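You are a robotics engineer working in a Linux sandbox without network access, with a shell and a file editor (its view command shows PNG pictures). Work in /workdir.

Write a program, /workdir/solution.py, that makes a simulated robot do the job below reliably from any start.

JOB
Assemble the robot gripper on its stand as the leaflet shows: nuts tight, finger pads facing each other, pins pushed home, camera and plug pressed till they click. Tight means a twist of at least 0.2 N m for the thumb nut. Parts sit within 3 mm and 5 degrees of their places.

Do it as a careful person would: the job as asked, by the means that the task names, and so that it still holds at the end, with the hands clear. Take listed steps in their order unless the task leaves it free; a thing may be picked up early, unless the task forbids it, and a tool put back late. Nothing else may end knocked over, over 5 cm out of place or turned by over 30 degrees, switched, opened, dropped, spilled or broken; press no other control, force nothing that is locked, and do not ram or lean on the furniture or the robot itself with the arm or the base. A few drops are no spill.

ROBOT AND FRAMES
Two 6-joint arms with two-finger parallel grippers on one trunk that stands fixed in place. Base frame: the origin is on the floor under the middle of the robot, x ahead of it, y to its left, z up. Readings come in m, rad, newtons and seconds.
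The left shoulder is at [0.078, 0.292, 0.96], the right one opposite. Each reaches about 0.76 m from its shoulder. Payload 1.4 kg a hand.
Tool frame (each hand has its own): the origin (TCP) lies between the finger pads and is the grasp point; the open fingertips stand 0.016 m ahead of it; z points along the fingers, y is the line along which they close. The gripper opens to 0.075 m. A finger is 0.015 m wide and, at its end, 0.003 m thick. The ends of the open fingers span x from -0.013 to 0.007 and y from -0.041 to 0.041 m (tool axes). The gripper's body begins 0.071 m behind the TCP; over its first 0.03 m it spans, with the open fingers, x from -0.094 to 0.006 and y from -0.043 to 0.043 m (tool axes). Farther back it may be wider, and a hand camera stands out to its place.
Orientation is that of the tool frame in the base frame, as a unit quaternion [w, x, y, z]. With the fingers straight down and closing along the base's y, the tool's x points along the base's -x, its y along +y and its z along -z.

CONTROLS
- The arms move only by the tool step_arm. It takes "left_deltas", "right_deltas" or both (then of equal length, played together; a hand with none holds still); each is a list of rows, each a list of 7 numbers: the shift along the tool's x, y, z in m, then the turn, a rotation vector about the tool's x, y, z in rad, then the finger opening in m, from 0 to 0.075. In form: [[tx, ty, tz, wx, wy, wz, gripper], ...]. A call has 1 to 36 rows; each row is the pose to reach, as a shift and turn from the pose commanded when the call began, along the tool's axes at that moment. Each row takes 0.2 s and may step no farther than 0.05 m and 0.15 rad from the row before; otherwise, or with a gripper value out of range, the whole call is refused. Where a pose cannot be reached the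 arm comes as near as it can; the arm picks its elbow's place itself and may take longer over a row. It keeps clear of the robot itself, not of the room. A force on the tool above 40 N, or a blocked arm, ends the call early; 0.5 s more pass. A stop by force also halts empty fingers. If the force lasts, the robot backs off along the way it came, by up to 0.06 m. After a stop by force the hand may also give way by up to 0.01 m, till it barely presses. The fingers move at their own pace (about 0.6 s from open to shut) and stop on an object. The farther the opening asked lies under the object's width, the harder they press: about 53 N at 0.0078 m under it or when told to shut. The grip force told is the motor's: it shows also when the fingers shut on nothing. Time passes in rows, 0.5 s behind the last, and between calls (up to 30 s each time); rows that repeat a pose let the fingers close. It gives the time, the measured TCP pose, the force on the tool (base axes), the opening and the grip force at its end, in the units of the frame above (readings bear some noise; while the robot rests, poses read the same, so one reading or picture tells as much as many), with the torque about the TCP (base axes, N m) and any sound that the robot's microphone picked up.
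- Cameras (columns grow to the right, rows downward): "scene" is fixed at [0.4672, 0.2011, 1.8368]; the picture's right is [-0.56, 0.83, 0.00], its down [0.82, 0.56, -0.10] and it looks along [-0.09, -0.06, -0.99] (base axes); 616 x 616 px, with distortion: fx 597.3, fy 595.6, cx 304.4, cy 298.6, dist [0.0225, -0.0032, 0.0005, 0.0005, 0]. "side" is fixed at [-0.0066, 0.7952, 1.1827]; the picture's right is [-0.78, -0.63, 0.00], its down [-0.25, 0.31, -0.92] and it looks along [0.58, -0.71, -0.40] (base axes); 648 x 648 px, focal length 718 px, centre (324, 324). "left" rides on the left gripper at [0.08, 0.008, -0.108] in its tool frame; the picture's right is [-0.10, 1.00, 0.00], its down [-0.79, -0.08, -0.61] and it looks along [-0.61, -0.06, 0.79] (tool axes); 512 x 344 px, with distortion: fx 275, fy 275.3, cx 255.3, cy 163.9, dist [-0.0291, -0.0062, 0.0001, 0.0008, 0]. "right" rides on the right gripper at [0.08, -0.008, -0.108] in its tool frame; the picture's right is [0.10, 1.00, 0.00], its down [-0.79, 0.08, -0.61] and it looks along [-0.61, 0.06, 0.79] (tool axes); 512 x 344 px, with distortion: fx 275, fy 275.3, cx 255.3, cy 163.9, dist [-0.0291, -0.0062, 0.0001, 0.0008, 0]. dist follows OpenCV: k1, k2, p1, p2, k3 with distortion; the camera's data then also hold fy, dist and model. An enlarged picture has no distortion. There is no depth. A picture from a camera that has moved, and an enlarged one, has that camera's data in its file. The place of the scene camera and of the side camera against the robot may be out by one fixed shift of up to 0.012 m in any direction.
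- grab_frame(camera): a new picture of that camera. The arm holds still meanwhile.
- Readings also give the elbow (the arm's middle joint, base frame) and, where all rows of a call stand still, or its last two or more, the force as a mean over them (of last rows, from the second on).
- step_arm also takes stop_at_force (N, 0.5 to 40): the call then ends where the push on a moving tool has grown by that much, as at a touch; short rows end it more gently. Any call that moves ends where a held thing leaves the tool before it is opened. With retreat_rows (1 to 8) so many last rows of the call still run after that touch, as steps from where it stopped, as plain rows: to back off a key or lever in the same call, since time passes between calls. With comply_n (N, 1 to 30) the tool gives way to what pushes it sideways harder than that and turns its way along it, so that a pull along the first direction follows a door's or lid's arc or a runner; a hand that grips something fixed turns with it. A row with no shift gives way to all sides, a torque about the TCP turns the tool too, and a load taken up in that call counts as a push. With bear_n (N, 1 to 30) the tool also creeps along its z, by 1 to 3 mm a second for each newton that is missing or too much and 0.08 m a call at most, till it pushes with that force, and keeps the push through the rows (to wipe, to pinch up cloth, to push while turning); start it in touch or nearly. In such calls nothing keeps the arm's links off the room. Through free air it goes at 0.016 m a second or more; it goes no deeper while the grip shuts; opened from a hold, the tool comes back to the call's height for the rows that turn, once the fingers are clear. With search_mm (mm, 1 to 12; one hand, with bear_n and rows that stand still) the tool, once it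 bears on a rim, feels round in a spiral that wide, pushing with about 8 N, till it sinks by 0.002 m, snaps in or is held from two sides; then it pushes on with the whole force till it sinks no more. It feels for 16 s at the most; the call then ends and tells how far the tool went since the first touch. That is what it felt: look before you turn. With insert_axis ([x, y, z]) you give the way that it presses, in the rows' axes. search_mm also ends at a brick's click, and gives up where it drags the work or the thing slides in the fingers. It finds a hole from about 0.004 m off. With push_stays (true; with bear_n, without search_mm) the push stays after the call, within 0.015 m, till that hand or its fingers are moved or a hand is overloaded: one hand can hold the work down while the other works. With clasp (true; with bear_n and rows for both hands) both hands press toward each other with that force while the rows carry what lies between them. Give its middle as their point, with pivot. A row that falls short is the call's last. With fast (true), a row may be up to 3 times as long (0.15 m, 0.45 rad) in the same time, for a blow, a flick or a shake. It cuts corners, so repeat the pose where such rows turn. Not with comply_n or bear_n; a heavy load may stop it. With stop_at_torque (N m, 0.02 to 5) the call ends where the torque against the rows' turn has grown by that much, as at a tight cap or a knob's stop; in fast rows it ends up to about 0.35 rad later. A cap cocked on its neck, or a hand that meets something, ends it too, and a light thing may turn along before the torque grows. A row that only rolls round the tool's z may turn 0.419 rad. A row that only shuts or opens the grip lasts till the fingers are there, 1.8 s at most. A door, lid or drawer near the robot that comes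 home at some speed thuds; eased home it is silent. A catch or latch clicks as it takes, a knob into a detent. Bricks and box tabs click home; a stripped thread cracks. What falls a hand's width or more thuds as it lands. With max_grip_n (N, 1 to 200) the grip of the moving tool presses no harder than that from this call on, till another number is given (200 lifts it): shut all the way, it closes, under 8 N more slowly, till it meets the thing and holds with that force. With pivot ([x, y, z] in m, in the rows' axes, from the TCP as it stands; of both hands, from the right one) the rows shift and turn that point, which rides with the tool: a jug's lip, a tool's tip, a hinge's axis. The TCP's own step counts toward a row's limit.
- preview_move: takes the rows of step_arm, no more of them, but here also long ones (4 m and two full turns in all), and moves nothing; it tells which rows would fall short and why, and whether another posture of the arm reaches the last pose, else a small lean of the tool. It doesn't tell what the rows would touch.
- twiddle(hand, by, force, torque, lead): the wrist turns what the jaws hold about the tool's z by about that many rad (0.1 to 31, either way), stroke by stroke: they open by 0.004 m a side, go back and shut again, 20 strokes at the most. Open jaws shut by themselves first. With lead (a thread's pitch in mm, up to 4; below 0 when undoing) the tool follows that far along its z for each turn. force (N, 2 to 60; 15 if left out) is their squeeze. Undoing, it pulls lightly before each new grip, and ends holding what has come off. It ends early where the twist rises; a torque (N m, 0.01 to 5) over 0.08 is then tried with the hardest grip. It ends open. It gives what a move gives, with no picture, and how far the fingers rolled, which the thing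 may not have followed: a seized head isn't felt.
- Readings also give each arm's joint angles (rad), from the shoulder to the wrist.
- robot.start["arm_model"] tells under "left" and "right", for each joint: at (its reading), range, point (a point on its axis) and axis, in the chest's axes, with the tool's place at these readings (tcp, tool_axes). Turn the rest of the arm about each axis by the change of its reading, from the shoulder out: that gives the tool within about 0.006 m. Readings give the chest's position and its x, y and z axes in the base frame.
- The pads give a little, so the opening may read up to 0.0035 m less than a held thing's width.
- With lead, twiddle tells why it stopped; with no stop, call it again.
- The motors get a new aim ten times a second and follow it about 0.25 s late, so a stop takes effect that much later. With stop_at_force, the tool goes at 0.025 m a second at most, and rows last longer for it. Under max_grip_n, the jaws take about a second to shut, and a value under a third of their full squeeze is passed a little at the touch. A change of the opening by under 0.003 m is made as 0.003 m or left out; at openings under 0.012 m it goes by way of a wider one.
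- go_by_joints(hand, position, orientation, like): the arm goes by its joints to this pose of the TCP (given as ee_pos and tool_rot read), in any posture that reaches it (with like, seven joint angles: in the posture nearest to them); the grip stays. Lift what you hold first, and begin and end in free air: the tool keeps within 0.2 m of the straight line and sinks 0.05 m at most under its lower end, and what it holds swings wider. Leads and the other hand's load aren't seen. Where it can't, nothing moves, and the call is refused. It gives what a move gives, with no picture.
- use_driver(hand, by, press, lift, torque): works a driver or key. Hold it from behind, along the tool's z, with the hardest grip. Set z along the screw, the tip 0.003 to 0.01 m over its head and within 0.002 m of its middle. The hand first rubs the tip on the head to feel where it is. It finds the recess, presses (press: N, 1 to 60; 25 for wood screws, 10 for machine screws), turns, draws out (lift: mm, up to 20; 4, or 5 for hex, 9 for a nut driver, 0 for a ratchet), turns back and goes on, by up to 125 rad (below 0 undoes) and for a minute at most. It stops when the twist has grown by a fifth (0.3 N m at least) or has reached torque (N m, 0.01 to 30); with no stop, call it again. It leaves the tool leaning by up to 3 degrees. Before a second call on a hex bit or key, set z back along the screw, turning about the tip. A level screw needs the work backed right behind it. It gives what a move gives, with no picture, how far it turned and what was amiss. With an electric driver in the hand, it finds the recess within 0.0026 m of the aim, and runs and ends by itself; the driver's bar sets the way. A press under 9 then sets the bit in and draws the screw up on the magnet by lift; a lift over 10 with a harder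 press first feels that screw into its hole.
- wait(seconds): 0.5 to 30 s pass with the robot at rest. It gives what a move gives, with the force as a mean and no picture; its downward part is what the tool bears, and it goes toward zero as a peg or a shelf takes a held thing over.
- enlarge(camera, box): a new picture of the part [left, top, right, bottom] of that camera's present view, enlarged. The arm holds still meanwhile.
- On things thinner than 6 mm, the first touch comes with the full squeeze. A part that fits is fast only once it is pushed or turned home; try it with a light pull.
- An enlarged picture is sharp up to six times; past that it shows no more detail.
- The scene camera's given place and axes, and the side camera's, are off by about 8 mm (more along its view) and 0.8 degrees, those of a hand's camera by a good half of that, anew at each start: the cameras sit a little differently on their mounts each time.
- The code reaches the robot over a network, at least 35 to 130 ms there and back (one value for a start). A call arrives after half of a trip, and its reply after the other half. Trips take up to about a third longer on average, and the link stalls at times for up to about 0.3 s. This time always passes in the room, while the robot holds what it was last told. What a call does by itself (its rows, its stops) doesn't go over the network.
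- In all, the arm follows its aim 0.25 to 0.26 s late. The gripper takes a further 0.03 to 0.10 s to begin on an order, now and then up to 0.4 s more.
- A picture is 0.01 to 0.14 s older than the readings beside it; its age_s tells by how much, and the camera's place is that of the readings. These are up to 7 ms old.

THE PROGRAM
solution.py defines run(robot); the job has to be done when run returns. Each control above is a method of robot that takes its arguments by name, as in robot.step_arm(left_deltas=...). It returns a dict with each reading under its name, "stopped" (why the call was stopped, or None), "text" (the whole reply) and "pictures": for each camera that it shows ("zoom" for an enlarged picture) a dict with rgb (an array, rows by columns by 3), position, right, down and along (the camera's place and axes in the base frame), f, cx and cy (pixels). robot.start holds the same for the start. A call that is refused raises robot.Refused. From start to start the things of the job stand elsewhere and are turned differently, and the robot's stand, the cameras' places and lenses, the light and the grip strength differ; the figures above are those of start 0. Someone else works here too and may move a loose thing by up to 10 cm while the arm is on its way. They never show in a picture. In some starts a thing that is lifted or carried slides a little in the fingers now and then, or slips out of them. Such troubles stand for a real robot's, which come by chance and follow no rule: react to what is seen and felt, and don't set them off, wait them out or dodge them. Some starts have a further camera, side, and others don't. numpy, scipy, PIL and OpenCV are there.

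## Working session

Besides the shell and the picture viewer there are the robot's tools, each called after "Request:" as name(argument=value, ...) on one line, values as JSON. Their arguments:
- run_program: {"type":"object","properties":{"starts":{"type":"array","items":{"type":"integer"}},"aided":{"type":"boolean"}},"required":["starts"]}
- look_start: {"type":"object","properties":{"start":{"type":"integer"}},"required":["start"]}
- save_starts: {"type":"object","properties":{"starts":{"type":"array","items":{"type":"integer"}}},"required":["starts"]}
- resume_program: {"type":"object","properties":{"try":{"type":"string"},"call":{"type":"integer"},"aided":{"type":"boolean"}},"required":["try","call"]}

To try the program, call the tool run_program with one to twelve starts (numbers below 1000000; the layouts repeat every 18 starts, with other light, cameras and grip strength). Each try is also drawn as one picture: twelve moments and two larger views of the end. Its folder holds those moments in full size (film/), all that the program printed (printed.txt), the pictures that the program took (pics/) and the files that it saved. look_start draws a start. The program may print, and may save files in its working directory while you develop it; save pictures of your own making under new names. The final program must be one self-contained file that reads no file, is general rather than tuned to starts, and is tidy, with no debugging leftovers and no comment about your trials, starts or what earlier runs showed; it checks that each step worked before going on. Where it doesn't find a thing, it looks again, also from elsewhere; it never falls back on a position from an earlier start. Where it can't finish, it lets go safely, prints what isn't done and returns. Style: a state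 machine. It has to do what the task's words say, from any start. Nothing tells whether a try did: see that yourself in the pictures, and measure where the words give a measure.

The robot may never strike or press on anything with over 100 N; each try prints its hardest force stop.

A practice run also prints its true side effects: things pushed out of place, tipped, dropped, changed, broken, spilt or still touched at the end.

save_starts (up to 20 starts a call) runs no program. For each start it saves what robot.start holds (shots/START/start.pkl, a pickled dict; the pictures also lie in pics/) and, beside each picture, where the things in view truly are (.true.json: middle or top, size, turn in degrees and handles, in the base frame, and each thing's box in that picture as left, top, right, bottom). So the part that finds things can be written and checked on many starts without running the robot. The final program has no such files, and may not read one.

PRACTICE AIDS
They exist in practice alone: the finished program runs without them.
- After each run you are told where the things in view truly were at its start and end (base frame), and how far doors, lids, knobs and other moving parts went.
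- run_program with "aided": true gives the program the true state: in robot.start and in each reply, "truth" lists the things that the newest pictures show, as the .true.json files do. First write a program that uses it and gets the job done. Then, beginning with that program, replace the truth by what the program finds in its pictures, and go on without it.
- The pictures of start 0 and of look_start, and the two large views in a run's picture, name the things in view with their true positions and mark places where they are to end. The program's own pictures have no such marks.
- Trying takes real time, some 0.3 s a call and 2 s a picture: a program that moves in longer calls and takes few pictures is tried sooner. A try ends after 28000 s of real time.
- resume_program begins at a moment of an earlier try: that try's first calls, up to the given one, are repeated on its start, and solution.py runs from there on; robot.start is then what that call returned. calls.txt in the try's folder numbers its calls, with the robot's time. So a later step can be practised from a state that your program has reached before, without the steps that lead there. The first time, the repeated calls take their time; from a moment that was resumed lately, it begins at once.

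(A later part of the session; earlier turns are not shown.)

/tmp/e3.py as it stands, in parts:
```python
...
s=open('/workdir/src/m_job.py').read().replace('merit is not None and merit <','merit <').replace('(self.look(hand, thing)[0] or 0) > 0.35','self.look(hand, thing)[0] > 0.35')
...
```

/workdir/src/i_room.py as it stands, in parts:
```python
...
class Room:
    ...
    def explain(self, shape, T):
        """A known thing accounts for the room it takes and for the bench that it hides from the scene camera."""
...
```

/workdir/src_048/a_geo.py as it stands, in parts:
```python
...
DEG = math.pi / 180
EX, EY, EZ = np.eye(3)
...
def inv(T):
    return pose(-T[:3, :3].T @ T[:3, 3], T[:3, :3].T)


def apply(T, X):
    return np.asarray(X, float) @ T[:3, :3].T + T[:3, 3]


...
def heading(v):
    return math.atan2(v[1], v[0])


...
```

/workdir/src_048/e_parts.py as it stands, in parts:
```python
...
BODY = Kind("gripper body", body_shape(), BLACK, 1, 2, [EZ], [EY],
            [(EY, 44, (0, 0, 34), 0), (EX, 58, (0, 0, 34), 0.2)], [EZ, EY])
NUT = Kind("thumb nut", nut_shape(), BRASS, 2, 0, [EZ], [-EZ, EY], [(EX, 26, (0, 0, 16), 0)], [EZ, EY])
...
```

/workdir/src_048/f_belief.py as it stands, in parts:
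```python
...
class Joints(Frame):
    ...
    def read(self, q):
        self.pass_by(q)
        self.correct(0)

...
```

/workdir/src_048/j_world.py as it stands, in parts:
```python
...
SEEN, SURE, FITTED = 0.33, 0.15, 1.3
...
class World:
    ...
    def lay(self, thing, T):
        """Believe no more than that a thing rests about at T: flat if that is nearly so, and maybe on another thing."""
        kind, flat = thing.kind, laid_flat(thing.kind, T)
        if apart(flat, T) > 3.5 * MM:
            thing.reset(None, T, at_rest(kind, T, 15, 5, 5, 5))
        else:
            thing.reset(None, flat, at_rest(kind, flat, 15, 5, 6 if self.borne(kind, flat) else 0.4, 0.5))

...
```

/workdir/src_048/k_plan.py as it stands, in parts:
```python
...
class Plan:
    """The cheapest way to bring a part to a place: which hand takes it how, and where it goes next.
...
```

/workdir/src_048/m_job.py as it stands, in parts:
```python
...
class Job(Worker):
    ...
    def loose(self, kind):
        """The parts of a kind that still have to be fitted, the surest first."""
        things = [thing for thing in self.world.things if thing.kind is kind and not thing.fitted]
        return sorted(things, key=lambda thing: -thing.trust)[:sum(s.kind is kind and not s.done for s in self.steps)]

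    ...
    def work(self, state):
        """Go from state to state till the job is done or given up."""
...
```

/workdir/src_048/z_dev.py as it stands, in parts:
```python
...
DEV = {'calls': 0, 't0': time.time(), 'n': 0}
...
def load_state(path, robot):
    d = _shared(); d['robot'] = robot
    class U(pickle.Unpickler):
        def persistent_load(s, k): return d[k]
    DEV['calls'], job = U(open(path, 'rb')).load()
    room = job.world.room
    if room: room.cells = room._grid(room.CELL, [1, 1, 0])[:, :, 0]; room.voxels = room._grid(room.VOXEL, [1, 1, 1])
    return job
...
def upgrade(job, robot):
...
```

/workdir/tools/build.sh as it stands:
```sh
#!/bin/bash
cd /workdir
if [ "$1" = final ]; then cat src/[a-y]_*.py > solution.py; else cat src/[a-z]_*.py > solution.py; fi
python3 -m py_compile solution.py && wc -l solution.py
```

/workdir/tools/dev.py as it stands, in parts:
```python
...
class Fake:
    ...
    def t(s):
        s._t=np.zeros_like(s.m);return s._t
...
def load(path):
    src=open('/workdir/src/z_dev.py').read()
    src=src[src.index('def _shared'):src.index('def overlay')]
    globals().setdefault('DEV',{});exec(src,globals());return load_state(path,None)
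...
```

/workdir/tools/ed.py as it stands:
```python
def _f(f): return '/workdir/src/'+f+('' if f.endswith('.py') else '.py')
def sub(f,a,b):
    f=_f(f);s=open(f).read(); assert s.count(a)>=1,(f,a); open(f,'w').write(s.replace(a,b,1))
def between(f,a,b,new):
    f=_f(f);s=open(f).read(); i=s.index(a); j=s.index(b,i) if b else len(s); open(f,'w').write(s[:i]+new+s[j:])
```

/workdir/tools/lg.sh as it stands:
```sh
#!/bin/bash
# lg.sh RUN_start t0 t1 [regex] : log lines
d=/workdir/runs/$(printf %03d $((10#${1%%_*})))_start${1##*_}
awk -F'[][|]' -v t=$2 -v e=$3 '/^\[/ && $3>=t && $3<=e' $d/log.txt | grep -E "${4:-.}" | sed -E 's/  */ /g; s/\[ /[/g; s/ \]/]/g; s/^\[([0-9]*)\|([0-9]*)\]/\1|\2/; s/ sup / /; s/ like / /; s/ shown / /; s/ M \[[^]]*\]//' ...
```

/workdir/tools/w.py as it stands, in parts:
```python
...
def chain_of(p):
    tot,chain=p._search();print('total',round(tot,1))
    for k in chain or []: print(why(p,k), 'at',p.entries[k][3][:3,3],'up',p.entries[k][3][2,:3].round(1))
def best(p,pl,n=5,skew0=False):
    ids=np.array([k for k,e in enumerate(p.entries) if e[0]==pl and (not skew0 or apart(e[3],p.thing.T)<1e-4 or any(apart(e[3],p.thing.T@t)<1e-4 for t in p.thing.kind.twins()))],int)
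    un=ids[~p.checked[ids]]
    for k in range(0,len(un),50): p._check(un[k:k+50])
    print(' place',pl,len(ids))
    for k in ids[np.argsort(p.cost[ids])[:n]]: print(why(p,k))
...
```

```bash
cd /workdir; export OMP_NUM_THREADS=1; cat tools/exp_whole.py; cat src/z_dev.py | tail -60; time python3 tools/shoved.py BODY,SPACER,BRACKET,NUT,FINGER,PIN,CAMERA,PLUG 30 1
```

```text
< truncated: earlier output is in /tmp/bash_jobs.1000/a423fa8dfe88/stdout >
'') if hasattr(frame, 'kind') else 'jaws'
    if f is not None:
        if DEV.get('rec') and name != 'jaws' and f.support > 0.25: pickle.dump((frame.kind.name, f.picture.raw, f.picture.f, f.picture.centre, f.picture.table, f.M, frame.doubt(eye.frame), blockers, eye.name, frame.parent is not None), open('fits.pkl', 'ab'))
        overlay(f, eye.name + '_' + name); d = difference(M0, f.M)
        log(f"  fit#{DEV['n']} {eye.name} {name} sup {f.support:.2f} like {f.likeness:.2f} shown {f.shown*1e3:.0f} sur {f.surprise:.0f} z{f.picture.f/eye.lens.f:.1f} d", (d * [1e3, 1e3, 1e3, 57.3, 57.3, 57.3]).round(1), f"sd {np.linalg.norm(sd[:3])*1e3:.1f} {np.linalg.norm(sd[3:])*57.3:.1f}")
    return f
World.fit = fit_logged
_cand = World.candidates
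def cand_logged(s, eye, kinds, *a, **k):
    out = _cand(s, eye, kinds, *a, **k)
    log('cand', eye.name, ' | '.join(f"{kd.name.split()[-1]} {m:.2f} {apply(T, kd.middle)[:2]}" for m, kd, T in out[:6]))
    return out
World.candidates = cand_logged
_send = Hand.send
def send_logged(s, aims, *a, **k):
    before = s.aim, s.q
    r = _send(s, aims, *a, **k)
    pickle.dump(dict(hand=s.name, before=before, aims=np.array(aims), q=s.q, sag=s.sag, W=np.r_[s.force @ s.told[:3, :3], 0, 0, 0], J=s.kinematics.jacobian(s.q), stop=r['stopped'], call=DEV['calls'], o=s.opening), open('moves.pkl', 'ab'))
    return r
Hand.send = send_logged
def off(A, B): return (difference(A, B) * [1e3, 1e3, 1e3, 57.3, 57.3, 57.3]).round(1)
def report(job):
    for t in job.world.things: log(t.kind.name, t.middle, f"yaw {heading(t.T[:3,0])/DEG:.1f} up", t.T[2, :3].round(2), f"trust {t.trust:.2f}")
    for h in job.world.hands: log(h.name, 'off', h.joints.errors[:6] / DEG, 'tool', difference(pose(), h.tool.local)[:3] / MM, 'cam', difference(h.mount, h.camera.local)[:3] / MM)
def STATE(job, state):
    if state.__name__ in ('choose',): save_state(job, state.__name__)
    log('STATE', state.__name__)
    return None if DEV.get('until', lambda j, s: False)(job, state) else state()
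def drive(job, state, until=lambda job, state: False):
    while state and not until(job, state):
        if state.__name__ in ('choose', 'bring'): save_state(job, state.__name__)
        log('STATE', state.__name__); state = state()
    save_state(job, 'end')
def resume(run, calls, robot):
    return upgrade(load_state(glob.glob(f'/workdir/runs/{run:03d}_*/ck_{calls}_*')[0], robot), robot)
def upgrade(job, robot):
    job.robot = robot
    for s, n in zip(job.steps, leaflet()):
        s.seat, s.depth, s.push, s.turns, s.lead, s.clicks, s.slack = n.seat, n.depth, n.push, n.turns, n.lead, n.clicks, n.slack
        for k, v in vars(n).items(): vars(s).setdefault(k, v)
    for h in job.world.hands: vars(h).setdefault('clicks', 0); h.kinematics.range[0, 1] = 1.25; h.kinematics.range[2, 0] = 0.39
    if job.world.room and not hasattr(job.world.room, 'leaflet'): job.world.room.shaded = np.zeros_like(job.world.room.floor); job.world.room.leaflet = job.world.room._leaflet()
    for t in job.world.things: vars(t).setdefault('explained', np.zeros(3))
    for k, v in dict(banned=[], scouted=[], sought=set(), lost_at=None, taken_from=None, engaged=False, mishaps=0).items(): vars(job).setdefault(k, v)
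    return job
def run(robot):
    robot = Counting(robot)
    try:
        exec(open('/workdir/exp.py').read(), {**globals(), 'robot': robot})
    except Exception:
        traceback.print_exc(file=LOG); print(traceback.format_exc()[-600:])
BODY 0 0 0 0 1 0 0 0 0 0 0 53[043_start134 [-0.25  0.17]] 1 3 2 1 1 1 0 0 0 0 0 0 0 0 0 1 0 53[040_start80 [-0.25  0.16]] 1 1 1 0 0 0 0 0 0 1 1 1 0 0 1 inf[043_start116 [-0.25  0.17]] 0 0 0 0 0 22 inf[040_start80 [-0.25  0.15]] inf[040_start80 [-0.25  0.15]]
SPACER 2 2 2 3 3 3 3 3 3 2 3 3 2 3 2 2 2 2 3 3 3 2 2 2 2 2 2 3 3 3 2 2 2 2 2 2 2 2 2 3 2 3 2 2 2 2 2 2 5 3 5
BRACKET 2 2 2 7* 2 8* 2 2 2 2 2 2 8* 8* 8* 3 2 2 11* 9* 6 2 2 8* 8* 8* 8* 8* 5 8* 8* 4 9* 2 2 2 2 2 2 8* 8* 5 11* 8* 8* 9* 8* 5 2 2 2 2 3 3 8* 8* 9* 10* 10* 10* 7* 2 2
Still running in the background as job /tmp/bash_jobs.1000/a423fa8dfe88 (pid 25618).
```

```bash
tail -5 /tmp/bash_jobs.1000/a423fa8dfe88/stdout | cut -c1-1500; top -bn1 | head -12
```

```text
BRACKET 2 2 2 7* 2 8* 2 2 2 2 2 2 8* 8* 8* 3 2 2 11* 9* 6 2 2 8* 8* 8* 8* 8* 5 8* 8* 4 9* 2 2 2 2 2 2 8* 8* 5 11* 8* 8* 9* 8* 5 2 2 2 2 3 3 8* 8* 9* 10* 10* 10* 7* 2 2
NUT 2 2 2 2 2 3 4 2 2 2 2 2 1 3 1 3 10 3 1 1 1 1 1 1 6 17* 6 2 2 4 5 2 2 4 4 4 12* 3 3 1 2 37[043_start134 [ 0.   -0.06]] 2 2 2 3 3 2 2 28* 2 2 2 2 3 3 3 5 2 2
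FINGER 3 0 2 0 0 0 0 7 4 0 2 1 1 0 1 0 0 0 0 0 0 3 2 0 0 0 0 0 1 0 3 4 4 16 1 1 0 1 1 2 2 2 1 1 1 1 2 1 1 1 0 4 2 2 1 1 1 0 0 0 0 2 0 0 0 0
PIN 3 3 8 3 3 4 4 3 12* 2 8* 3 5 3 3 3 30* 13 3 14* 3 2 3 3 3 10* 9* 3 8* 3 11* 27* 5 3 3 3 3 3 3 3 4 4 3 3 3 3 3 3 inf(way)[040_start83 [0.08 0.06]] inf(way)[040_start83 [0.11 0.09]] 15 12* 3 4 2 2 2 3 3 6 3 5 11* 2 2 2
CAMERA 10* 6* 9* 15* 11* 25* 1 15* 1 12* 12* 12* 9* 9* 17* 12* 8* 8* 7* 13* 14* 10* 8* 13* 16* 10* 8* 12* 9* 12* 8* 8* 8* 12* inf[043_start117 [-0.33  0.03]] 12* inf[043_start119 [-0.26  0.21]] 16* 16* 11* 9* 12* 7* 6* 6* 8* 8* 8* inf[043_start119 [-0.29  0.18]] 22* inf[043_start119 [-0.31  0.19]] 6* 7* 6* 24* 14* inf[043_start123 [-0.27  0.19]] 8* 8* 8* 13* 15* 8*
top - 06:41:54 up 18:34,  0 users,  load average: 1.00, 1.00, 0.89
Tasks: 86 total, 2 running, 84 sleep, 0 d-sleep, 0 stopped, 0 zombie
%Cpu(s): 51.2 us,  0.0 sy,  0.0 ni, 48.8 id,  0.0 wa,  0.0 hi,  0.0 si,  0.0 st 
MiB Mem :   3984.7 total,    309.8 free,    639.6 used,   3331.0 buff/cache     
MiB Swap:      0.0 total,      0.0 free,      0.0 used.   3345.1 avail Mem 

  PID USER      PR  NI    VIRT    RES    SHR S  %CPU  %MEM     TIME+ COMMAND
25623 agent     20   0  566784 256780  50844 R  99.3   6.3  16:46.94 python3.13
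  442 root      20   0    5552   1168   1044 S   5.0   0.0   0:04.98 memfd:sea+
    1 root      10 -10   69532  15984   9968 S   0.0   0.4   9:12.81 process_a+
    2 root      20   0       0      0      0 S   0.0   0.0   0:00.02 kthreadd
    3 root      20   0       0      0      0 S   0.0   0.0   0:00.00 pool_work+
```

```bash
cd /workdir; export OMP_NUM_THREADS=1; sleep 100; tail -1 /tmp/bash_jobs.1000/a423fa8dfe88/stdout | cut -c1-1500; cat > tools/shoved_why.py <<'E'
exec(open('/workdir/tools/w.py').read())
def states(d,kind):
    fs=sorted(glob.glob(d+'/ck_*choose*'),key=lambda f:int(f.split('ck_')[1].split('_')[0]))
    for f in fs:
        job=upgrade(load(f),None);todo=[s for s in job.steps if not s.done]
        if todo and todo[0].kind is kind: return job
for f in sorted(glob.glob(f'/tmp/shove_{sys.argv[1]}_*.pkl')):
    d,name,T=pickle.load(open(f,'rb'));kind=globals()[name];job=states(d,kind);w=job.world
    [w.room.explain(t.shape,t.T) for t in w.things if t.trust>SURE]
    thing=min(job.loose(kind),key=lambda t:np.abs(t.T[:3,:3]-T[:3,:3]).sum());w.lay(thing,T)
    step=[s for s in job.steps if not s.done and s.kind is kind][0]
    p=Plan(w,thing,step);print(f,d[-12:],apply(inv(w.room.T),thing.middle).round(3),'up',T[2,:3].round(1),'yaw',round(heading((inv(w.room.T)@T)[:3,0])/DEG),round(p.total,1),p.total<np.inf and p.final)
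    if p.total>30: best(p,0,2)
    else: chain_of(p)
E
python3 tools/shoved_why.py CAMERA;python3 tools/shoved_why.py BODY
```

```text
CAMERA 10* 6* 9* 15* 11* 25* 1 15* 1 12* 12* 12* 9* 9* 17* 12* 8* 8* 7* 13* 14* 10* 8* 13* 16* 10* 8* 12* 9* 12* 8* 8* 8* 12* inf[043_start117 [-0.33  0.03]] 12* inf[043_start119 [-0.26  0.21]] 16* 16* 11* 9* 12* 7* 6* 6* 8* 8* 8* inf[043_start119 [-0.29  0.18]] 22* inf[043_start119 [-0.31  0.19]] 6* 7* 6* 24* 14* inf[043_start123 [-0.27  0.19]] 8* 8* 8* 13* 15* 8*
/tmp/shove_CAMERA_17_1.pkl 043_start117 [-0.331  0.033  0.016] up [-0.  1.  0.] yaw -170 inf False
 place 0 0
/tmp/shove_CAMERA_18_0.pkl 043_start119 [-0.26   0.205  0.016] up [-0.  1. -0.] yaw 139 inf False
 place 0 0
/tmp/shove_CAMERA_22_0.pkl 043_start119 [-0.291  0.182  0.016] up [-0.  1. -0.] yaw 139 inf False
 place 0 8
   pl0 left cost 55.3 g 4.1 z [ 0.76  0.13 -0.64] room 0.11 hard -2.0 tray pile 141.0 top 8.0
   pl0 left cost 1046.4 g 4.1 z [ 0.71  0.28 -0.64] room 0.10 hard -3.1 tray pile 141.0 top 8.0
/tmp/shove_CAMERA_22_2.pkl 043_start119 [-0.306  0.193  0.016] up [-0.  1. -0.] yaw 139 inf False
 place 0 0
/tmp/shove_CAMERA_24_2.pkl 043_start123 [-0.273  0.193  0.016] up [-0.  1. -0.] yaw -77 inf False
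 place 0 101
   pl0 left cost 1033.7 g 3.0 z [ 0.63  0.14 -0.77] room 0.23 hard -28.0 room pile 141.0 top 4.8
   pl0 left cost 1033.7 g 3.0 z [ 0.63  0.14 -0.77] room 0.22 hard -26.0 room pile 141.0 top 2.5
/tmp/shove_BODY_14_2.pkl /040_start80 [-0.252  0.165  0.033] up [0. 0. 1.] yaw 104 53.3 True
 place 0 408
   pl0 left cost 52.6 g 0.7 z [ 0.69 -0.34 -0.64] room 0.39 hard -2.0 room pile 141.0 top 25.0
   pl0 left cost 52.6 g 0.7 z [ 0.69 -0.34 -0.64] room 0.39 hard -2.0 room pile 141.0 top 25.0
/tmp/shove_BODY_25_0.pkl 043_start116 [-0.245  0.171  0.033] up [0. 0. 1.] yaw 104 inf False
 place 0 384
   pl0 left cost 1032.1 g 0.0 z [ 0.49  0.12 -0.87] room 0.24 hard -14.0 room pile 141.0 top 19.9
   pl0 left cost 1032.1 g 0.0 z [ 0.49  0.12 -0.87] room 0.24 hard -14.0 room pile 141.0 top 19.9
/tmp/shove_BODY_29_1.pkl /040_start80 [-0.246  0.149  0.033] up [0. 0. 1.] yaw 104 inf False
 place 0 590
   pl0 left cost 1021.6 g 0.5 z [ 0.52 -0.38 -0.77] room 0.40 hard -2.0 room pile 141.0 top 25.0
   pl0 left cost 1021.6 g 0.5 z [ 0.52 -0.38 -0.77] room 0.40 hard -2.0 room pile 141.0 top 25.0
/tmp/shove_BODY_29_2.pkl /040_start80 [-0.246  0.15   0.033] up [0. 0. 1.] yaw 104 inf False
 place 0 568
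   pl0 left cost 1021.9 g 0.9 z [ 0.52 -0.38 -0.77] room 0.39 hard -2.0 room pile 141.0 top 26.6
   pl0 left cost 1021.9 g 0.9 z [ 0.52 -0.38 -0.77] room 0.39 hard -2.0 room pile 141.0 top 26.6
/tmp/shove_BODY_7_2.pkl 043_start134 [-0.252  0.167  0.033] up [0. 0. 1.] yaw 104 52.9 True
 place 0 400
   pl0 left cost 52.4 g 0.3 z [ 0.69 -0.34 -0.64] room 0.40 hard -4.0 room pile 141.0 top 23.7
   pl0 left cost 52.4 g 0.3 z [ 0.69 -0.34 -0.64] room 0.40 hard -4.0 room pile 141.0 top 23.7
```

```bash
cd /workdir; kill -- -$(cat /tmp/bash_jobs.1000/a423fa8dfe88/pid) 2>/dev/null; cat tools/exp_whole.py; cat > exp.py <<'E'
job=upgrade(load_state('/workdir/runs/048_start170/ck_375_choose.pkl',robot),robot); job.world.room.maps=None
DEV['until']=lambda j,s: j.steps[3].done
job.work(job.choose)
E
tools/build.sh
```

```text
job=Job(robot)
DEV['until']=lambda j,s: j.mishaps>8 or DEV['calls']>2200 or time.time()-DEV['t0']>5000
job.work(job.find_stand)
save_state(job,'end')
2982 solution.py
```

Request:
resume_program(try="runs/048_start170", call=375)

```text
start 170: the program ran to its end; ended at 250 s after 43 calls; force stops 0; side effects: none; picture: runs/049_start170/film.png
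truly, at the start (base frame, m): spacer plate middle [0.362, 0.294, 0.726], turned 92.0 degrees; camera bracket middle [0.383, -0.097, 0.725], turned -95.0 degrees; gripper body middle [0.634, 0.39, 0.753], turned 14.0 degrees; padded finger middle [0.461, 0.309, 0.754], turned 50.0 degrees; lock pin middle [0.561, -0.031, 0.727], turned -109.0 degrees; padded finger middle [0.559, 0.081, 0.754], turned -107.0 degrees; lock pin middle [0.49, -0.049, 0.727], turned -95.0 degrees; thumb nut middle [0.381, 0.024, 0.733], turned 177.0 degrees; thumb nut middle [0.454, 0.227, 0.733], turned 86.0 degrees; wrist camera middle [0.558, 0.165, 0.736], turned -156.0 degrees; link plug middle [0.54, -0.187, 0.727], turned -83.0 degrees; stem middle [0.38, -0.335, 0.744], turned -90.0 degrees; pop shield middle [0.5, -0.309, 0.812], turned -90.0 degrees; shock cradle middle [0.39, -0.255, 0.74], turned -90.0 degrees; cast foot middle [0.458, -0.44, 0.735], turned -90.0 degrees; microphone body middle [0.385, -0.645, 0.755], turned -90.0 degrees
truly, at the end (base frame, m): spacer plate middle [0.485, 0.11, 0.768], turned 90.0 degrees; camera bracket middle [0.458, 0.11, 0.779], turned -90.0 degrees; gripper body middle [0.485, 0.11, 0.817], turned -90.0 degrees; padded finger middle [0.461, 0.309, 0.754], turned 50.0 degrees; lock pin middle [0.561, -0.031, 0.727], turned -109.0 degrees; padded finger middle [0.559, 0.081, 0.754], turned -107.0 degrees; lock pin middle [0.49, -0.049, 0.727], turned -95.0 degrees; thumb nut middle [0.381, 0.024, 0.733], turned 177.0 degrees; thumb nut middle [0.454, 0.227, 0.733], turned 86.0 degrees; wrist camera middle [0.435, 0.395, 0.736], turned -90.0 degrees; link plug middle [0.54, -0.187, 0.727], turned -83.0 degrees; leaflet middle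 [0.669, 0.11, 0.867], turned -90.0 degrees; stem middle [0.38, -0.335, 0.744], turned -90.0 degrees; shock cradle middle [0.39, -0.255, 0.74], turned -90.0 degrees; pop shield middle [0.5, -0.309, 0.812], turned -90.0 degrees; battery middle [0.5, -0.243, 0.749], turned -90.0 degrees
The gripper body is in its seat.
Not done: the thumb nut is not fitted.
Not done: the thumb nut is not fitted.
Not done: the padded finger is not fitted.
Not done: the padded finger is not fitted.
Not done: the lock pin is not fitted.
Not done: the lock pin is not fitted.
Not done: the wrist camera is not fitted.
Not done: the link plug is not fitted.
```

```bash
cd /workdir; ls runs/048_start172/ck_* | sort -t_ -k3 -n | head -5; grep -n "PLAN" runs/048_start172/log.txt | head -4; sed -n 1,58p src/e_parts.py; W=170 tools/lg.sh 48_166 0 9000 'STOP|stop|MISHAP' | head -20
```

```text
runs/048_start172/ck_183_choose.pkl
runs/048_start172/ck_230_choose.pkl
runs/048_start172/ck_280_choose.pkl
runs/048_start172/ck_325_choose.pkl
runs/048_start172/ck_449_choose.pkl
127:[193|334] PLAN spacer plate left 2.1 True take [ 0.025 -0.335 -0.942] leave [ 0.001 -0.342 -0.94 ] [0.485 0.016 0.762]
206:[242|419] PLAN camera bracket right 1.9 True take [ 0.137 -0.103 -0.985] leave [ 0.173  0.001 -0.985] [0.485 0.016 0.774]
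286:[287|495] PLAN gripper body left 0.2 True take [-0.008 -0.496 -0.868] leave [ 0.001 -0.499 -0.866] [0.485 0.016 0.784]
361:[331|640] PLAN thumb nut left 2.0 True take [ 0.095 -0.49  -0.867] leave [ 0.001 -0.499 -0.866] [0.485 0.073 0.792]


# ---------------------------------------------------------------- the parts

BENCH = 0.72
FRONT = rot(EX * math.pi / 2)


class Kind:
    """One kind of part: its shape, the axes that can point up at rest, and where it can be gripped.

    `spin` tells how many turns about its z leave it looking the same (0: it is round). A grip is the closing
    axis, the width there (mm), the middle of the grip (mm) and how much less it is liked.
    """

    def __init__(self, name, shape, colour, count, spin, rests, rare_rests=(), grips=(), set_downs=()):
        self.name, self.shape, self.colour, self.count, self.spin = name, shape, colour, count, spin
        self.rests, self.rare_rests, self.grips = list(rests), list(rare_rests), list(grips)
        self.set_downs = list(set_downs or rests)
        low, high = shape.cloud.min(0), shape.cloud.max(0)
        self.middle, self.size = (low + high) / 2, high - low
        self.radius = np.linalg.norm(self.size) / 2

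    def resting(self, up, yaw, spot):
        """The pose on the bench with the axis `up` upward and the middle over `spot`."""
        tip = np.cross(up, EZ)
        R = rot(EZ * yaw) @ rot(unit(tip) * math.acos(up[2]) if tip.any() else EX * math.acos(up[2]))
        middle = R @ self.middle
        return pose([spot[0] - middle[0], spot[1] - middle[1], BENCH - (self.shape.cloud @ R[2]).min()], R)

    def twins(self):
        """The turns about its z that change nothing."""
        count = self.spin or 24
        return [turned(EZ * 2 * math.pi * k / count) for k in range(count)]


PLATE = dict(ends=(0.3, 1), creases=(0, 1, 0))


def stand_shape():
    shape = Shape(1.5).box((110, 80, 6), (0, 0, 3), BLACK, fillet=0.8, ends=(0.5, 1))
    for x, y in ((1, 1), (1, -1), (-1, 1), (-1, -1)):
        shape.hole(7.5, (46.2 * x, 31 * y, 6.2), METAL, dark_inside=False)
    shape.rod(57.5, 6, 25, BLACK, ends=(0, 0.5))
    shape.box((140, 43.8, 9.8), (0, 0, 36.9), METAL, fillet=0.6, ends=(0.6, 1), creases=(0, 0.6, 0))
    for x in (-57, 57):
        shape.rod(5.8, 41.8, 83.7, METAL, at=(x, 0), fillet=1.2, ends=(0, 1))
    return shape


def spacer_shape():
    shape = Shape(1.5).box((140, 44, 12), (0, 0, 6), WHITE, 6.4, 0.4, **PLATE)
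    return shape.hole(6, (-57, 0, 11.2), WHITE).hole(6, (57, 0, 11.2), WHITE)


def bracket_shape():
    shape = Shape(1.5).box((140, 44, 10), (0, 0, 5), BLUE, 6.4, 0.6, ends=(0.6, 1), creases=(0, 0.4, 0))
    shape.hole(7.6, (-57, 0, 10), BLUE).hole(7.6, (57, 0, 10), BLUE)
586|1335 MISHAP the wrist camera has left the hand 
734|1644 MISHAP the spacer plate has shifted in the jaws 
775|1707 mv l 5 [2.1 2.1 -40.7 -0.5 -0.5 -0.1 0.] F [-0.4, 0.8, 0.0] o 0.0 41.5 STOP stopped in row 5 (left hand): the held thing left the tool; the commanded pose is now
776|1708 MISHAP the camera bracket has left the hand 
855|1830 mv l 7 [-0.4 -2.7 57.5 1.1 -0.3 -0.2 75.] F [0.9, 0.3, 0.1] o 74.6 0.1 STOP stopped in row 7 (left hand): the force on the tool passed its limit at 40 N (the rea
856|1831 go_by_joints l 0 {'hand': 'left', 'position': [0.4787, 0.3073, 0.785], 'orientation': [0.08300315417978937, 0.6870261074881362, 0.7210273995617849, -0.0350013300
856|1831 MISHAP stopped in row 7 (left hand): the force on the tool passed its limit at 40 N (the readings are from after the stop); the commanded pose is now the measure
857|1833 mv l 5 [0.5 -1. -54.1 -0.7 -0.3 -0. 75.] F [0.0, -0.4, -1.1] o 74.6 0.1 stops so far: 1, the hardest at 40 N
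865|1850 mv l 25 [-29. -18.6 -25.5 31.7 -9.7 175.8 75.] F [-1.5, -0.4, -0.4] o 74.6 0.0 stops so far: 1, the hardest at 40 N
875|1863 mv l 1 [-0.2 -9. 7.8 -0.8 -0.1 2. 75.] F [-6.7, -0.6, 0.3] o 74.6 0.1 stops so far: 1, the hardest at 40 N
880|1869 mv l 3 [0.3 -2.7 54.8 0.1 0.1 -0.1 75.] F [-0.1, 0.2, 0.9] o 74.6 0.1 stops so far: 1, the hardest at 40 N
882|1872 mv l 7 [0.4 -1.8 49.9 0.1 0.3 -0.1 75.] F [-0.7, -0.8, 0.7] o 74.6 0.2 stops so far: 1, the hardest at 40 N
884|1874 mv l 1 [0.4 -4.4 2.9 0.4 0.1 -0.2 75.] F [2.6, -0.5, 1.2] o 74.2 0.1 stops so far: 1, the hardest at 40 N
885|1875 mv l 1 [2.1 0.8 2.2 0.1 -0.4 0.4 75.] F [-3.1, -1.2, 3.1] o 74.2 0.0 stops so far: 1, the hardest at 40 N
886|1876 mv l 1 [-2. -2. 1. 0.4 -0. -0.5 75.] F [2.6, -0.2, 2.6] o 74.2 0.0 stops so far: 1, the hardest at 40 N
887|1878 mv l 1 [-1.3 -5.4 -5.9 1.4 -0. -0.6 75.] F [-1.9, -1.2, 2.4] o 74.2 0.0 stops so far: 1, the hardest at 40 N
888|1879 go_by_joints l 0 {'hand': 'left', 'position': [0.4574, 0.3106, 0.7535], 'orientation': [-0.03699696637313102, 0.7169412132306737, -0.6909433449684738, -0.0849930
889|1880 mv l 3 [0. 0. 0. 0. 0. 0. 75.] F [-1.36, -0.59, 0.16] o 74.6 0.0 stops so far: 1, the hardest at 40 N
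890|1883 mv l 3 [-0.2 -0.3 -0.8 -0.1 0. 0. 0.] F [-1.0, -0.45, 0.5] o 43.8 58.3 stops so far: 1, the hardest at 40 N
891|1886 mv l 5 [-7.1 -2.6 -37.1 0.8 -0. -0.2 0.] F [2.4, -0.8, -5.7] o 43.8 57.8 stops so far: 1, the hardest at 40 N
```

```bash
cd /workdir; W=150 tools/lg.sh 48_166 1800 1890 | grep -v "scene" | head -60; cat > exp.py <<'E'
job=upgrade(load_state('/workdir/runs/048_start172/ck_280_choose.pkl',robot),robot); job.world.room.maps=None
BODY.grips[:]=[(EY, 44, (54, 0, 4), 0)]
DEV['until']=lambda j,s: j.steps[3].done or DEV['calls']>280+150
job.work(job.choose)
E
```

```text
834|1800 mv l 4 [5.5 2.5 10.5 -0.7 1.4 -0.3 0.] F [-3.5, 1.0, 9.0] o 51.5 58.2 
834|1800 at 8 [-0.7 -1.1 -0.6 -0.2 -0.1 0.]
835|1802 mv l 3 [-9.7 -7.8 -22.1 1.5 -3.1 0.4 0.] F [2.4, -1.0, -1.3] o 51.5 57.9 
835|1802 at ease [0.4 -0.3 0.7 -0. 0. 0.]
835|1802 STATE release
836|1804 mv l 3 [-0.6 -0.3 -1.8 0.1 -0.2 0. 74.5] F [2.22, -0.72, -0.5] o 74.6 0.0 
837|1805 mv l 3 [-1.8 0.7 -28.7 0.5 -0.8 -0.1 74.5] F [-1.9, 1.8, -1.1] o 74.6 0.1 
837|1805 STATE check
838|1806 fit#441 left plate2 0.54 0.38 132 sur 0 z2.1 d [-0.1 -0.1 -0.6 0. 0.1 -0.1] sd 0.8 0.5
839|1807 fit#442 left stand0 0.79 0.71 246 sur 0 z2.2 d [-0.1 0.1 0. -0. 0. 0.] sd 0.8 0.2
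840|1808 fit#443 left bracket12 0.76 0.99 586 sur 3 z1.6 d [-0. -0.9 0.1 -0.2 -0.1 -0.] sd 2.6 1.1
840|1808 seat [-0. -0.5 0.6 -0.2 -0.1 -0.] 0.36894559522974507
840|1808 STATE choose
845|1816 PLAN gripper body left 0.0 True take [0.006 -0.17 -0.985] leave [-0.001 -0.173 -0.985] [0.486 0.101 0.784]
845|1816 STATE take
845|1816 route 2 0.5
846|1819 mv l 12 [-13.6 215.4 -43.5 8.8 -7.4 88.7 75.] F [2.2, 0.2, 0.6] o 74.6 0.2 
847|1821 fit#452 left jaws 0.93 0.00 258 sur 0 z1.0 d [-0.1 0. 0. -0. -0. 0.] sd 0.2 0.2
848|1822 fit#453 left tray3 0.64 0.47 510 sur 0 z2.4 d [0.2 -0.2 -0. 0. 0. 0.1] sd 0.9 0.2
849|1823 fit#454 left finger10 0.62 0.93 277 sur 1 z3.9 d [0. -0.2 0. -0.1 -0. 0.] sd 0.5 0.2
850|1824 examine gripper body 0.69 sur 1 0.71 [-0.5 0.1 0.2 0.1 0.5 0.]
850|1824 fit#455 left body1 0.71 0.96 657 sur 1 z2.3 d [-0. -0.1 0. 0.1 0.1 -0.1] sd 0.4 0.2
851|1825 mv l 3 [0.4 -2.4 63.7 1.7 0.3 -0. 75.] F [0.8, 0.4, 2.0] o 74.6 0.1 
852|1826 fit#456 left body1 0.71 0.95 612 sur 0 z1.8 d [-0.3 0.3 0. 0.1 0.1 0.1] sd 0.8 0.2
852|1826 servo [-0.8 2.1 -1.9 -0.5 0.2 -0.1]
853|1827 mv l 1 [-0.8 5.5 -7.6 -1.5 0.6 0.2 75.] F [-2.5, 0.8, -0.2] o 74.6 0.1 
854|1828 fit#457 left body1 0.73 0.95 620 sur 1 z1.8 d [0.4 0.2 0.2 0. 0.1 0.] sd 0.4 0.2
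854|1828 servo [-0.1 -1.5 0.3 0.2 -0.2 -0.2]
855|1830 mv l 7 [-0.4 -2.7 57.5 1.1 -0.3 -0.2 75.] F [0.9, 0.3, 0.1] o 74.6 0.1 STOP stopped in row 7 (left hand): the force on the tool passed its li
856|1831 go_by_joints l 0 {'hand': 'left', 'position': [0.4787, 0.3073, 0.785], 'orientation': [0.08300315417978937, 0.6870261074881362, 0.72102739956
856|1831 MISHAP stopped in row 7 (left hand): the force on the tool passed its limit at 40 N (the readings are from after the stop); the commanded pos
856|1831 STATE recover
857|1833 mv l 5 [0.5 -1. -54.1 -0.7 -0.3 -0. 75.] F [0.0, -0.4, -1.1] o 74.6 0.1 stops so far: 1, the hardest at 40 N
857|1833 STATE choose
864|1844 PLAN gripper body left 0.0 True take [-0.003 0.177 -0.984] leave [-0.001 -0.173 -0.985] [0.486 0.101 0.784]
864|1844 STATE take
864|1844 route 2 1.0
865|1850 mv l 25 [-29. -18.6 -25.5 31.7 -9.7 175.8 75.] F [-1.5, -0.4, -0.4] o 74.6 0.0 stops so far: 1, the hardest at 40 N
866|1851 fit#467 left jaws 0.69 0.00 258 sur 0 z1.0 d [-0. 0. 0. 0. -0. -0.] sd 0.2 0.2
867|1853 fit#468 left tray3 0.63 0.64 621 sur 2 z2.2 d [-0. -1. 0. -0.1 0. 0.1] sd 0.9 0.2
868|1853 fit#469 left finger10 0.57 0.97 316 sur 1 z3.7 d [-0.1 -0. 0.1 0. 0.1 0.2] sd 0.5 0.2
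869|1855 examine gripper body 0.09 sur 0 0.78 [1.1 -12.4 0.4 0. 0.1 -1.4]
870|1856 fit#470 left body1 0.81 0.95 658 sur 1 z1.7 d [0.3 -0.1 0.5 -0.1 -0.3 0.] sd 21.2 5.1
870|1856 STATE choose
874|1862 PLAN gripper body left 0.0 True take [0.002 0.178 -0.984] leave [-0.001 -0.173 -0.985] [0.486 0.101 0.784]
874|1862 STATE take
874|1862 route 2 0.0
875|1863 mv l 1 [-0.2 -9. 7.8 -0.8 -0.1 2. 75.] F [-6.7, -0.6, 0.3] o 74.6 0.1 stops so far: 1, the hardest at 40 N
876|1864 fit#479 left jaws 0.74 0.00 258 sur 0 z1.0 d [-0. 0. 0. -0. -0. 0.] sd 0.1 0.2
877|1866 fit#480 left tray3 0.64 0.85 612 sur 1 z2.1 d [-0. -0.2 0.1 -0. 0.1 0.] sd 0.5 0.2
878|1867 fit#481 left finger10 0.51 0.96 312 sur 2 z3.6 d [-0.2 0.1 -0.3 0. 0. 0.] sd 0.4 0.2
879|1867 examine gripper body 0.77 sur 2 0.77 [-0.1 -0. 0. 0. 0. -0.]
879|1867 fit#482 left body1 0.79 0.95 660 sur 2 z2.2 d [0.1 -0.1 0.3 0. 0. -0.] sd 0.6 0.4
880|1869 mv l 3 [0.3 -2.7 54.8 0.1 0.1 -0.1 75.] F [-0.1, 0.2, 0.9] o 74.6 0.1 stops so far: 1, the hardest at 40 N
881|1870 fit#483 left body1 0.83 0.94 612 sur 0 z1.8 d [0.3 0.2 -0.3 0. -0.1 -0.1] sd 0.8 0.3
881|1870 servo [-0.9 0.7 -1.6 0.1 0. -0.1]
882|1872 mv l 7 [0.4 -1.8 49.9 0.1 0.3 -0.1 75.] F [-0.7, -0.8, 0.7] o 74.6 0.2 stops so far: 1, the hardest at 40 N
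883|1873 fit#484 left body1 0.76 0.94 621 sur 0 z1.3 d [0.2 -0. -0.2 0.1 -0. -0.1] sd 0.8 0.3
883|1873 servo [0.3 -2.4 5. -0. 0. -0.]
884|1874 mv l 1 [0.4 -4.4 2.9 0.4 0.1 -0.2 75.] F [2.6, -0.5, 1.2] o 74.2 0.1 stops so far: 1, the hardest at 40 N
```

Request:
resume_program(try="runs/048_start172", call=280)

```text
start 172: the program ran to its end; ended at 219 s after 99 calls; force stops 0; side effects: none; picture: runs/050_start172/film.png
truly, at the start (base frame, m): spacer plate middle [0.364, 0.149, 0.726], turned -87.0 degrees; camera bracket middle [0.364, -0.193, 0.725], turned -127.0 degrees; gripper body middle [0.445, 0.155, 0.753], turned -91.0 degrees; padded finger middle [0.337, 0.298, 0.754], turned -155.0 degrees; lock pin middle [0.496, -0.071, 0.727], turned -84.0 degrees; padded finger middle [0.552, 0.019, 0.754], turned 91.0 degrees; lock pin middle [0.547, -0.127, 0.727], turned -86.0 degrees; thumb nut middle [0.395, -0.013, 0.733], turned -71.0 degrees; thumb nut middle [0.557, 0.07, 0.733], turned -162.0 degrees; wrist camera middle [0.613, 0.314, 0.736], turned 33.0 degrees; link plug middle [0.486, -0.134, 0.727], turned 161.0 degrees; shock cradle middle [0.39, -0.355, 0.74], turned -90.0 degrees; battery middle [0.5, -0.343, 0.749], turned -90.0 degrees; pop shield middle [0.5, -0.409, 0.812], turned -90.0 degrees; leaflet middle [0.669, 0.01, 0.867], turned -90.0 degrees; stem middle [0.38, -0.435, 0.744], turned -90.0 degrees
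truly, at the end (base frame, m): spacer plate middle [0.485, 0.01, 0.768], turned -90.0 degrees; camera bracket middle [0.458, 0.01, 0.779], turned -90.0 degrees; gripper body middle [0.485, 0.01, 0.817], turned -90.0 degrees; padded finger middle [0.337, 0.298, 0.754], turned -155.0 degrees; lock pin middle [0.496, -0.071, 0.727], turned -84.0 degrees; padded finger middle [0.552, 0.019, 0.754], turned 91.0 degrees; lock pin middle [0.547, -0.127, 0.727], turned -86.0 degrees; thumb nut middle [0.395, -0.013, 0.733], turned -71.0 degrees; thumb nut middle [0.557, 0.07, 0.733], turned -162.0 degrees; wrist camera middle [0.613, 0.314, 0.736], turned 33.0 degrees; link plug middle [0.486, -0.134, 0.727], turned 161.0 degrees; leaflet middle [0.669, 0.01, 0.867], turned -90.0 degrees; stem middle [0.38, -0.435, 0.744], turned -90.0 degrees; shock cradle middle [0.39, -0.355, 0.74], turned -90.0 degrees; pop shield middle [0.5, -0.409, 0.812], turned -90.0 degrees; battery middle [0.5, -0.343, 0.749], turned -90.0 degrees
The gripper body is in its seat.
Not done: the thumb nut is not fitted.
Not done: the thumb nut is not fitted.
Not done: the padded finger is not fitted.
Not done: the padded finger is not fitted.
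Not done: the lock pin is not fitted.
Not done: the lock pin is not fitted.
Not done: the wrist camera is not fitted.
Not done: the link plug is not fitted.
```

```bash
cd /workdir; W=150 tools/lg.sh 50_172 0 9000 | grep -v "fit#" | grep -v " mv " | head -80
```

```text
280|133 STATE choose
287|139 route 2 0.2
297|146 examine gripper body 0.70 sur 0 0.70 [-0.1 0.1 0.1 -0.1 0. -0.]
297|146 STATE choose
304|152 route 2 0.3
314|159 examine gripper body 0.55 sur 5 0.57 [-0.4 -0. 0.2 -0.2 -0. -0.1]
314|159 STATE choose
322|166 route 2 0.4
324|173 route 2 0.5
336|182 examine gripper body 0.56 sur 1 0.61 [0.4 0.1 0.5 -0.2 0.1 0.2]
336|182 STATE choose
343|187 PLAN gripper body left 5.3 True take [0. 0.004 -1.] leave [-0.001 0.001 -1.] [0.485 0.016 0.784]
343|187 STATE take
343|188 route 2 0.8
347|194 examine gripper body 0.81 sur 7 0.82 [0. -0.2 0. -0.1 -0. 0.1]
349|195 servo [0.8 -2.2 1. 0.1 -0.3 0.3]
351|197 servo [-0.6 0.1 -1.3 0.2 0.3 -0.1]
353|202 servo [-0.5 -0.2 3.8 0. 0.2 -0.1]
355|203 servo [0.4 -0.1 0.7 0.1 -0.1 0.1]
357|209 STATE carry
358|210 examine gripper body 0.73 sur 0 0.75 [0. -0. 0. -0. -0.1 -0.]
358|210 STATE bring
358|210 route 4 0.5
360|218 examine gripper body 0.72 sur 0 0.73 [-0.1 0. 0. 0. 0.1 -0.]
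361|219 STATE enter
363|221 examine gripper body 0.70 sur 0 0.71 [-0.1 0. -0. 0. 0.1 -0.]
364|222 servo [2.5 -0.4 -1. 0. 0.3 0.4]
367|226 servo [-0.2 -0.5 -1.1 0. -0.1 0.]
371|232 at peck [0. 0.] [-0.007 0.215] [-1.4 -0.2 12.8 -0.2 0.5 0.1]
372|234 at ease [-0.3 -0.7 11.3 -0. 0.2 -0.1]
372|234 STATE press
373|236 at [-0.5 -0. 1.5 0.1 0.1 0.1]
374|240 at 4 [-0.6 -0.1 1. 0.1 0.3 -0.3]
375|244 at 8 [-2. -0. -0.6 0.1 0.6 -0.2]
376|248 at ease [-0.4 0.7 1.9 0.1 0.1 0.2]
376|248 STATE release
378|251 STATE check
379|252 seat [-0.3 -0.1 0.8 0.2 -0.1 -0.1] 0.5275184983028905
379|252 STATE choose
```

```bash
cd /workdir; export OMP_NUM_THREADS=1; python3 - <<'E'
exec(open('/workdir/tools/ed.py').read())
sub('e_parts',"[(EY, 44, (0, 0, 34), 0), (EX, 58, (0, 0, 34), 0.2)], [EZ, EY])","[(EY, 44, (0, 0, 34), 0), (EX, 58, (0, 0, 34), 0.2), (EY, 44, (54, 0, 4), 6)], [EZ, EY])")
E
tools/build.sh; time python3 tools/shoved_why.py BODY; time python3 tools/shoved_why.py PIN; python3 tools/shoved_why.py PLUG
```

```text
2982 solution.py
/tmp/shove_BODY_14_2.pkl /040_start80 [-0.252  0.165  0.033] up [0. 0. 1.] yaw 104 53.3 True
 place 0 408
   pl0 left cost 52.6 g 0.7 z [ 0.69 -0.34 -0.64] room 0.39 hard -2.0 room pile 141.0 top 25.0
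   pl0 left cost 52.6 g 0.7 z [ 0.69 -0.34 -0.64] room 0.39 hard -2.0 room pile 141.0 top 25.0
/tmp/shove_BODY_25_0.pkl 043_start116 [-0.245  0.171  0.033] up [0. 0. 1.] yaw 104 inf False
 place 0 384
   pl0 left cost 1032.1 g 0.0 z [ 0.49  0.12 -0.87] room 0.24 hard -14.0 room pile 141.0 top 19.9
   pl0 left cost 1032.1 g 0.0 z [ 0.49  0.12 -0.87] room 0.24 hard -14.0 room pile 141.0 top 19.9
/tmp/shove_BODY_29_1.pkl /040_start80 [-0.246  0.149  0.033] up [0. 0. 1.] yaw 104 inf False
 place 0 590
   pl0 left cost 1021.6 g 0.5 z [ 0.52 -0.38 -0.77] room 0.40 hard -2.0 room pile 141.0 top 25.0
   pl0 left cost 1021.6 g 0.5 z [ 0.52 -0.38 -0.77] room 0.40 hard -2.0 room pile 141.0 top 25.0
/tmp/shove_BODY_29_2.pkl /040_start80 [-0.246  0.15   0.033] up [0. 0. 1.] yaw 104 inf False
 place 0 568
   pl0 left cost 1021.9 g 0.9 z [ 0.52 -0.38 -0.77] room 0.39 hard -2.0 room pile 141.0 top 26.6
   pl0 left cost 1021.9 g 0.9 z [ 0.52 -0.38 -0.77] room 0.39 hard -2.0 room pile 141.0 top 26.6
/tmp/shove_BODY_7_2.pkl 043_start134 [-0.252  0.167  0.033] up [0. 0. 1.] yaw 104 52.9 True
 place 0 400
   pl0 left cost 52.4 g 0.3 z [ 0.69 -0.34 -0.64] room 0.40 hard -4.0 room pile 141.0 top 23.7
   pl0 left cost 52.4 g 0.3 z [ 0.69 -0.34 -0.64] room 0.40 hard -4.0 room pile 141.0 top 23.7
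/tmp/shove_PIN_19_0.pkl /040_start83 [0.081 0.063 0.007] up [0. 1. 0.] yaw -9 inf False
 place 0 46
   pl0 left cost 1033.6 g 1.1 z [ 0.5  -0.01 -0.87] room 0.22 hard -16.2 gripper body pile 141.0 top 1.7
   pl0 left cost 1033.6 g 1.1 z [ 0.5  -0.01 -0.87] room 0.22 hard -16.2 gripper body pile 141.0 top 1.7
/tmp/shove_PIN_19_1.pkl /040_start83 [0.113 0.095 0.007] up [0. 1. 0.] yaw -9 inf False
 place 0 14
   pl0 left cost 1032.9 g 1.1 z [ 0.63 -0.1  -0.77] room 0.23 hard -6.9 thumb nut pile 141.0 top 1.2
   pl0 left cost 1032.9 g 1.1 z [ 0.63 -0.1  -0.77] room 0.23 hard -6.9 thumb nut pile 141.0 top 1.2
/tmp/shove_PLUG_6_0.pkl 043_start114 [0.182 0.172 0.007] up [0. 1. 0.] yaw -127 34.6 False
 place 0 406
   pl0 right cost 25.3 g 1.1 z [ 0.26  0.02 -0.97] room 0.09 hard 4.0 room pile 20.3 top 0.5
   pl0 right cost 25.3 g 1.1 z [ 0.26  0.02 -0.97] room 0.09 hard 4.0 room pile 20.4 top 0.5
real	0m20.369s
user	0m19.877s
sys	0m0.336s

real	0m5.533s
user	0m5.335s
sys	0m0.151s
```

```bash
cd /workdir; export OMP_NUM_THREADS=1; python3 - <<'E'
exec(open('/workdir/tools/ed.py').read())
sub('e_parts',"(EY, 44, (54, 0, 4), 6)","(EY, 44, (58, 0, 6), 6)")
E
tools/build.sh; time python3 tools/shoved_why.py BODY; sed -n '/^class Gripper/,/^class [A-FH-Z]/p' src/c_model.py | head -70
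```

```text
2982 solution.py
/tmp/shove_BODY_14_2.pkl /040_start80 [-0.252  0.165  0.033] up [0. 0. 1.] yaw 104 53.3 True
 place 0 424
   pl0 left cost 52.6 g 0.7 z [ 0.69 -0.34 -0.64] room 0.39 hard -2.0 room pile 141.0 top 25.0
   pl0 left cost 52.6 g 0.7 z [ 0.69 -0.34 -0.64] room 0.39 hard -2.0 room pile 141.0 top 25.0
/tmp/shove_BODY_25_0.pkl 043_start116 [-0.245  0.171  0.033] up [0. 0. 1.] yaw 104 inf False
 place 0 399
   pl0 left cost 1032.1 g 0.0 z [ 0.49  0.12 -0.87] room 0.24 hard -14.0 room pile 141.0 top 19.9
   pl0 left cost 1032.1 g 0.0 z [ 0.49  0.12 -0.87] room 0.24 hard -14.0 room pile 141.0 top 19.9
/tmp/shove_BODY_29_1.pkl /040_start80 [-0.246  0.149  0.033] up [0. 0. 1.] yaw 104 inf False
 place 0 609
   pl0 left cost 1015.0 g 7.1 z [ 0.33 -0.08 -0.94] room 0.41 hard -2.0 room pile 141.0 top 0.8
   pl0 left cost 1021.6 g 0.5 z [ 0.52 -0.38 -0.77] room 0.40 hard -2.0 room pile 141.0 top 25.0
/tmp/shove_BODY_29_2.pkl /040_start80 [-0.246  0.15   0.033] up [0. 0. 1.] yaw 104 inf False
 place 0 587
   pl0 left cost 1014.9 g 7.1 z [ 0.33 -0.08 -0.94] room 0.40 hard -4.0 room pile 141.0 top 0.8
   pl0 left cost 1021.9 g 0.9 z [ 0.52 -0.38 -0.77] room 0.39 hard -2.0 room pile 141.0 top 26.6
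/tmp/shove_BODY_7_2.pkl 043_start134 [-0.252  0.167  0.033] up [0. 0. 1.] yaw 104 52.9 True
 place 0 415
   pl0 left cost 52.4 g 0.3 z [ 0.69 -0.34 -0.64] room 0.40 hard -4.0 room pile 141.0 top 23.7
   pl0 left cost 52.4 g 0.3 z [ 0.69 -0.34 -0.64] room 0.40 hard -4.0 room pile 141.0 top 23.7
real	0m17.491s
user	0m17.300s
sys	0m0.176s
```

```bash
cd /workdir; export OMP_NUM_THREADS=1; python3 - <<'E'
exec(open('/workdir/tools/ed.py').read())
sub('e_parts',"(EY, 44, (58, 0, 6), 6)","(EY, 44, (54, 0, 4), 8)")
E
cat tools/final.py; python3 tools/final.py; cp solution.py solution_051.py; wc -l solution.py; head -40 solution.py; grep -n "log(\|DEV\|pickle\|open(" solution.py | head
```

```text
import glob,re,ast,collections
src=''.join(open(f).read() for f in sorted(glob.glob('/workdir/src/[a-y]_*.py')))
src=''.join(l for l in src.splitlines(True) if not l.lstrip().startswith('log(') and not l.rstrip().endswith('#dev'))
src=src.replace('STATE(self, state)','state()')
src=open('/workdir/src/head.txt').read()+src+'\n\ndef run(robot):\n    job = Job(robot)\n    job.work(job.find_stand)\n'
open('/workdir/solution.py','w').write(src)
tree=ast.parse(src)
words=collections.Counter(re.findall(r'\w+',src))
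names=set()
for n in ast.walk(tree):
    if isinstance(n,(ast.FunctionDef,ast.ClassDef)): names.add(n.name)
    if isinstance(n,ast.Name) and isinstance(n.ctx,ast.Store): names.add(n.id)
    if isinstance(n,ast.Attribute) and isinstance(n.ctx,ast.Store): names.add(n.attr)
    if isinstance(n,ast.arg): names.add(n.arg)
print('used once:',sorted(n for n in names if words[n]==1))
print('dev words:',[w for w in ('log','DEV','traceback','STATE','pickle','open') if re.search(r'(?<![.\w])'+w+r'[\(\[.]',src)])
print(len(src.splitlines()),'lines; longest',max(map(len,src.splitlines())),'over 125:',sum(len(l)>125 for l in src.splitlines()))
used once: ['run']
dev words: []
2866 lines; longest 127 over 125: 1
2866 solution.py
"""Assemble the robot gripper on its stand, in the leaflet's order.

The parts are found by fitting their shapes to the pictures. One Kalman filter keeps track of them together with the
errors of the arms and cameras. A planner picks the hand and the grasp for each part, and sets the part down on the
way where no one grasp suits both its place on the bench and its seat. `Job`, at the end, is the state machine:

    find_stand -> survey -> choose -> take -> carry -> bring -> enter -> press or screw -> release -> check -> choose

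Its other states search for parts, set them down, regrip them and recover from mishaps; `finish` is the last.
"""
import contextlib
import functools
import math

import cv2
import numpy as np
from scipy import ndimage
from scipy.spatial import ConvexHull
from scipy.spatial.transform import Rotation

MM = 0.001
DEG = math.pi / 180
EX, EY, EZ = np.eye(3)


# ---------------------------------------------------------------- poses (4 x 4 matrices)

def unit(v):
    v = np.asarray(v, float)
    return v / (np.linalg.norm(v) + 1e-12)


def rot(v):
    return cv2.Rodrigues(np.asarray(v, float).reshape(3, 1))[0]


def rotvec(R):
    return Rotation.from_matrix(R[:3, :3]).as_rotvec()


359:    logs = np.log(rgb + 6)
431:            logs = np.log(small + 15)
809:    DEVIATION = np.concatenate([np.array([0.5, 1.8, 1.8, 3, 3, 3]) * DEG, [0.015] * 6, [0.05, 0.05, 0.05, 0.15, 0.001]])
813:        super().__init__(belief, parent, pose(), np.diag(self.DEVIATION ** 2))
815:        self.errors = np.zeros(len(self.DEVIATION))
```

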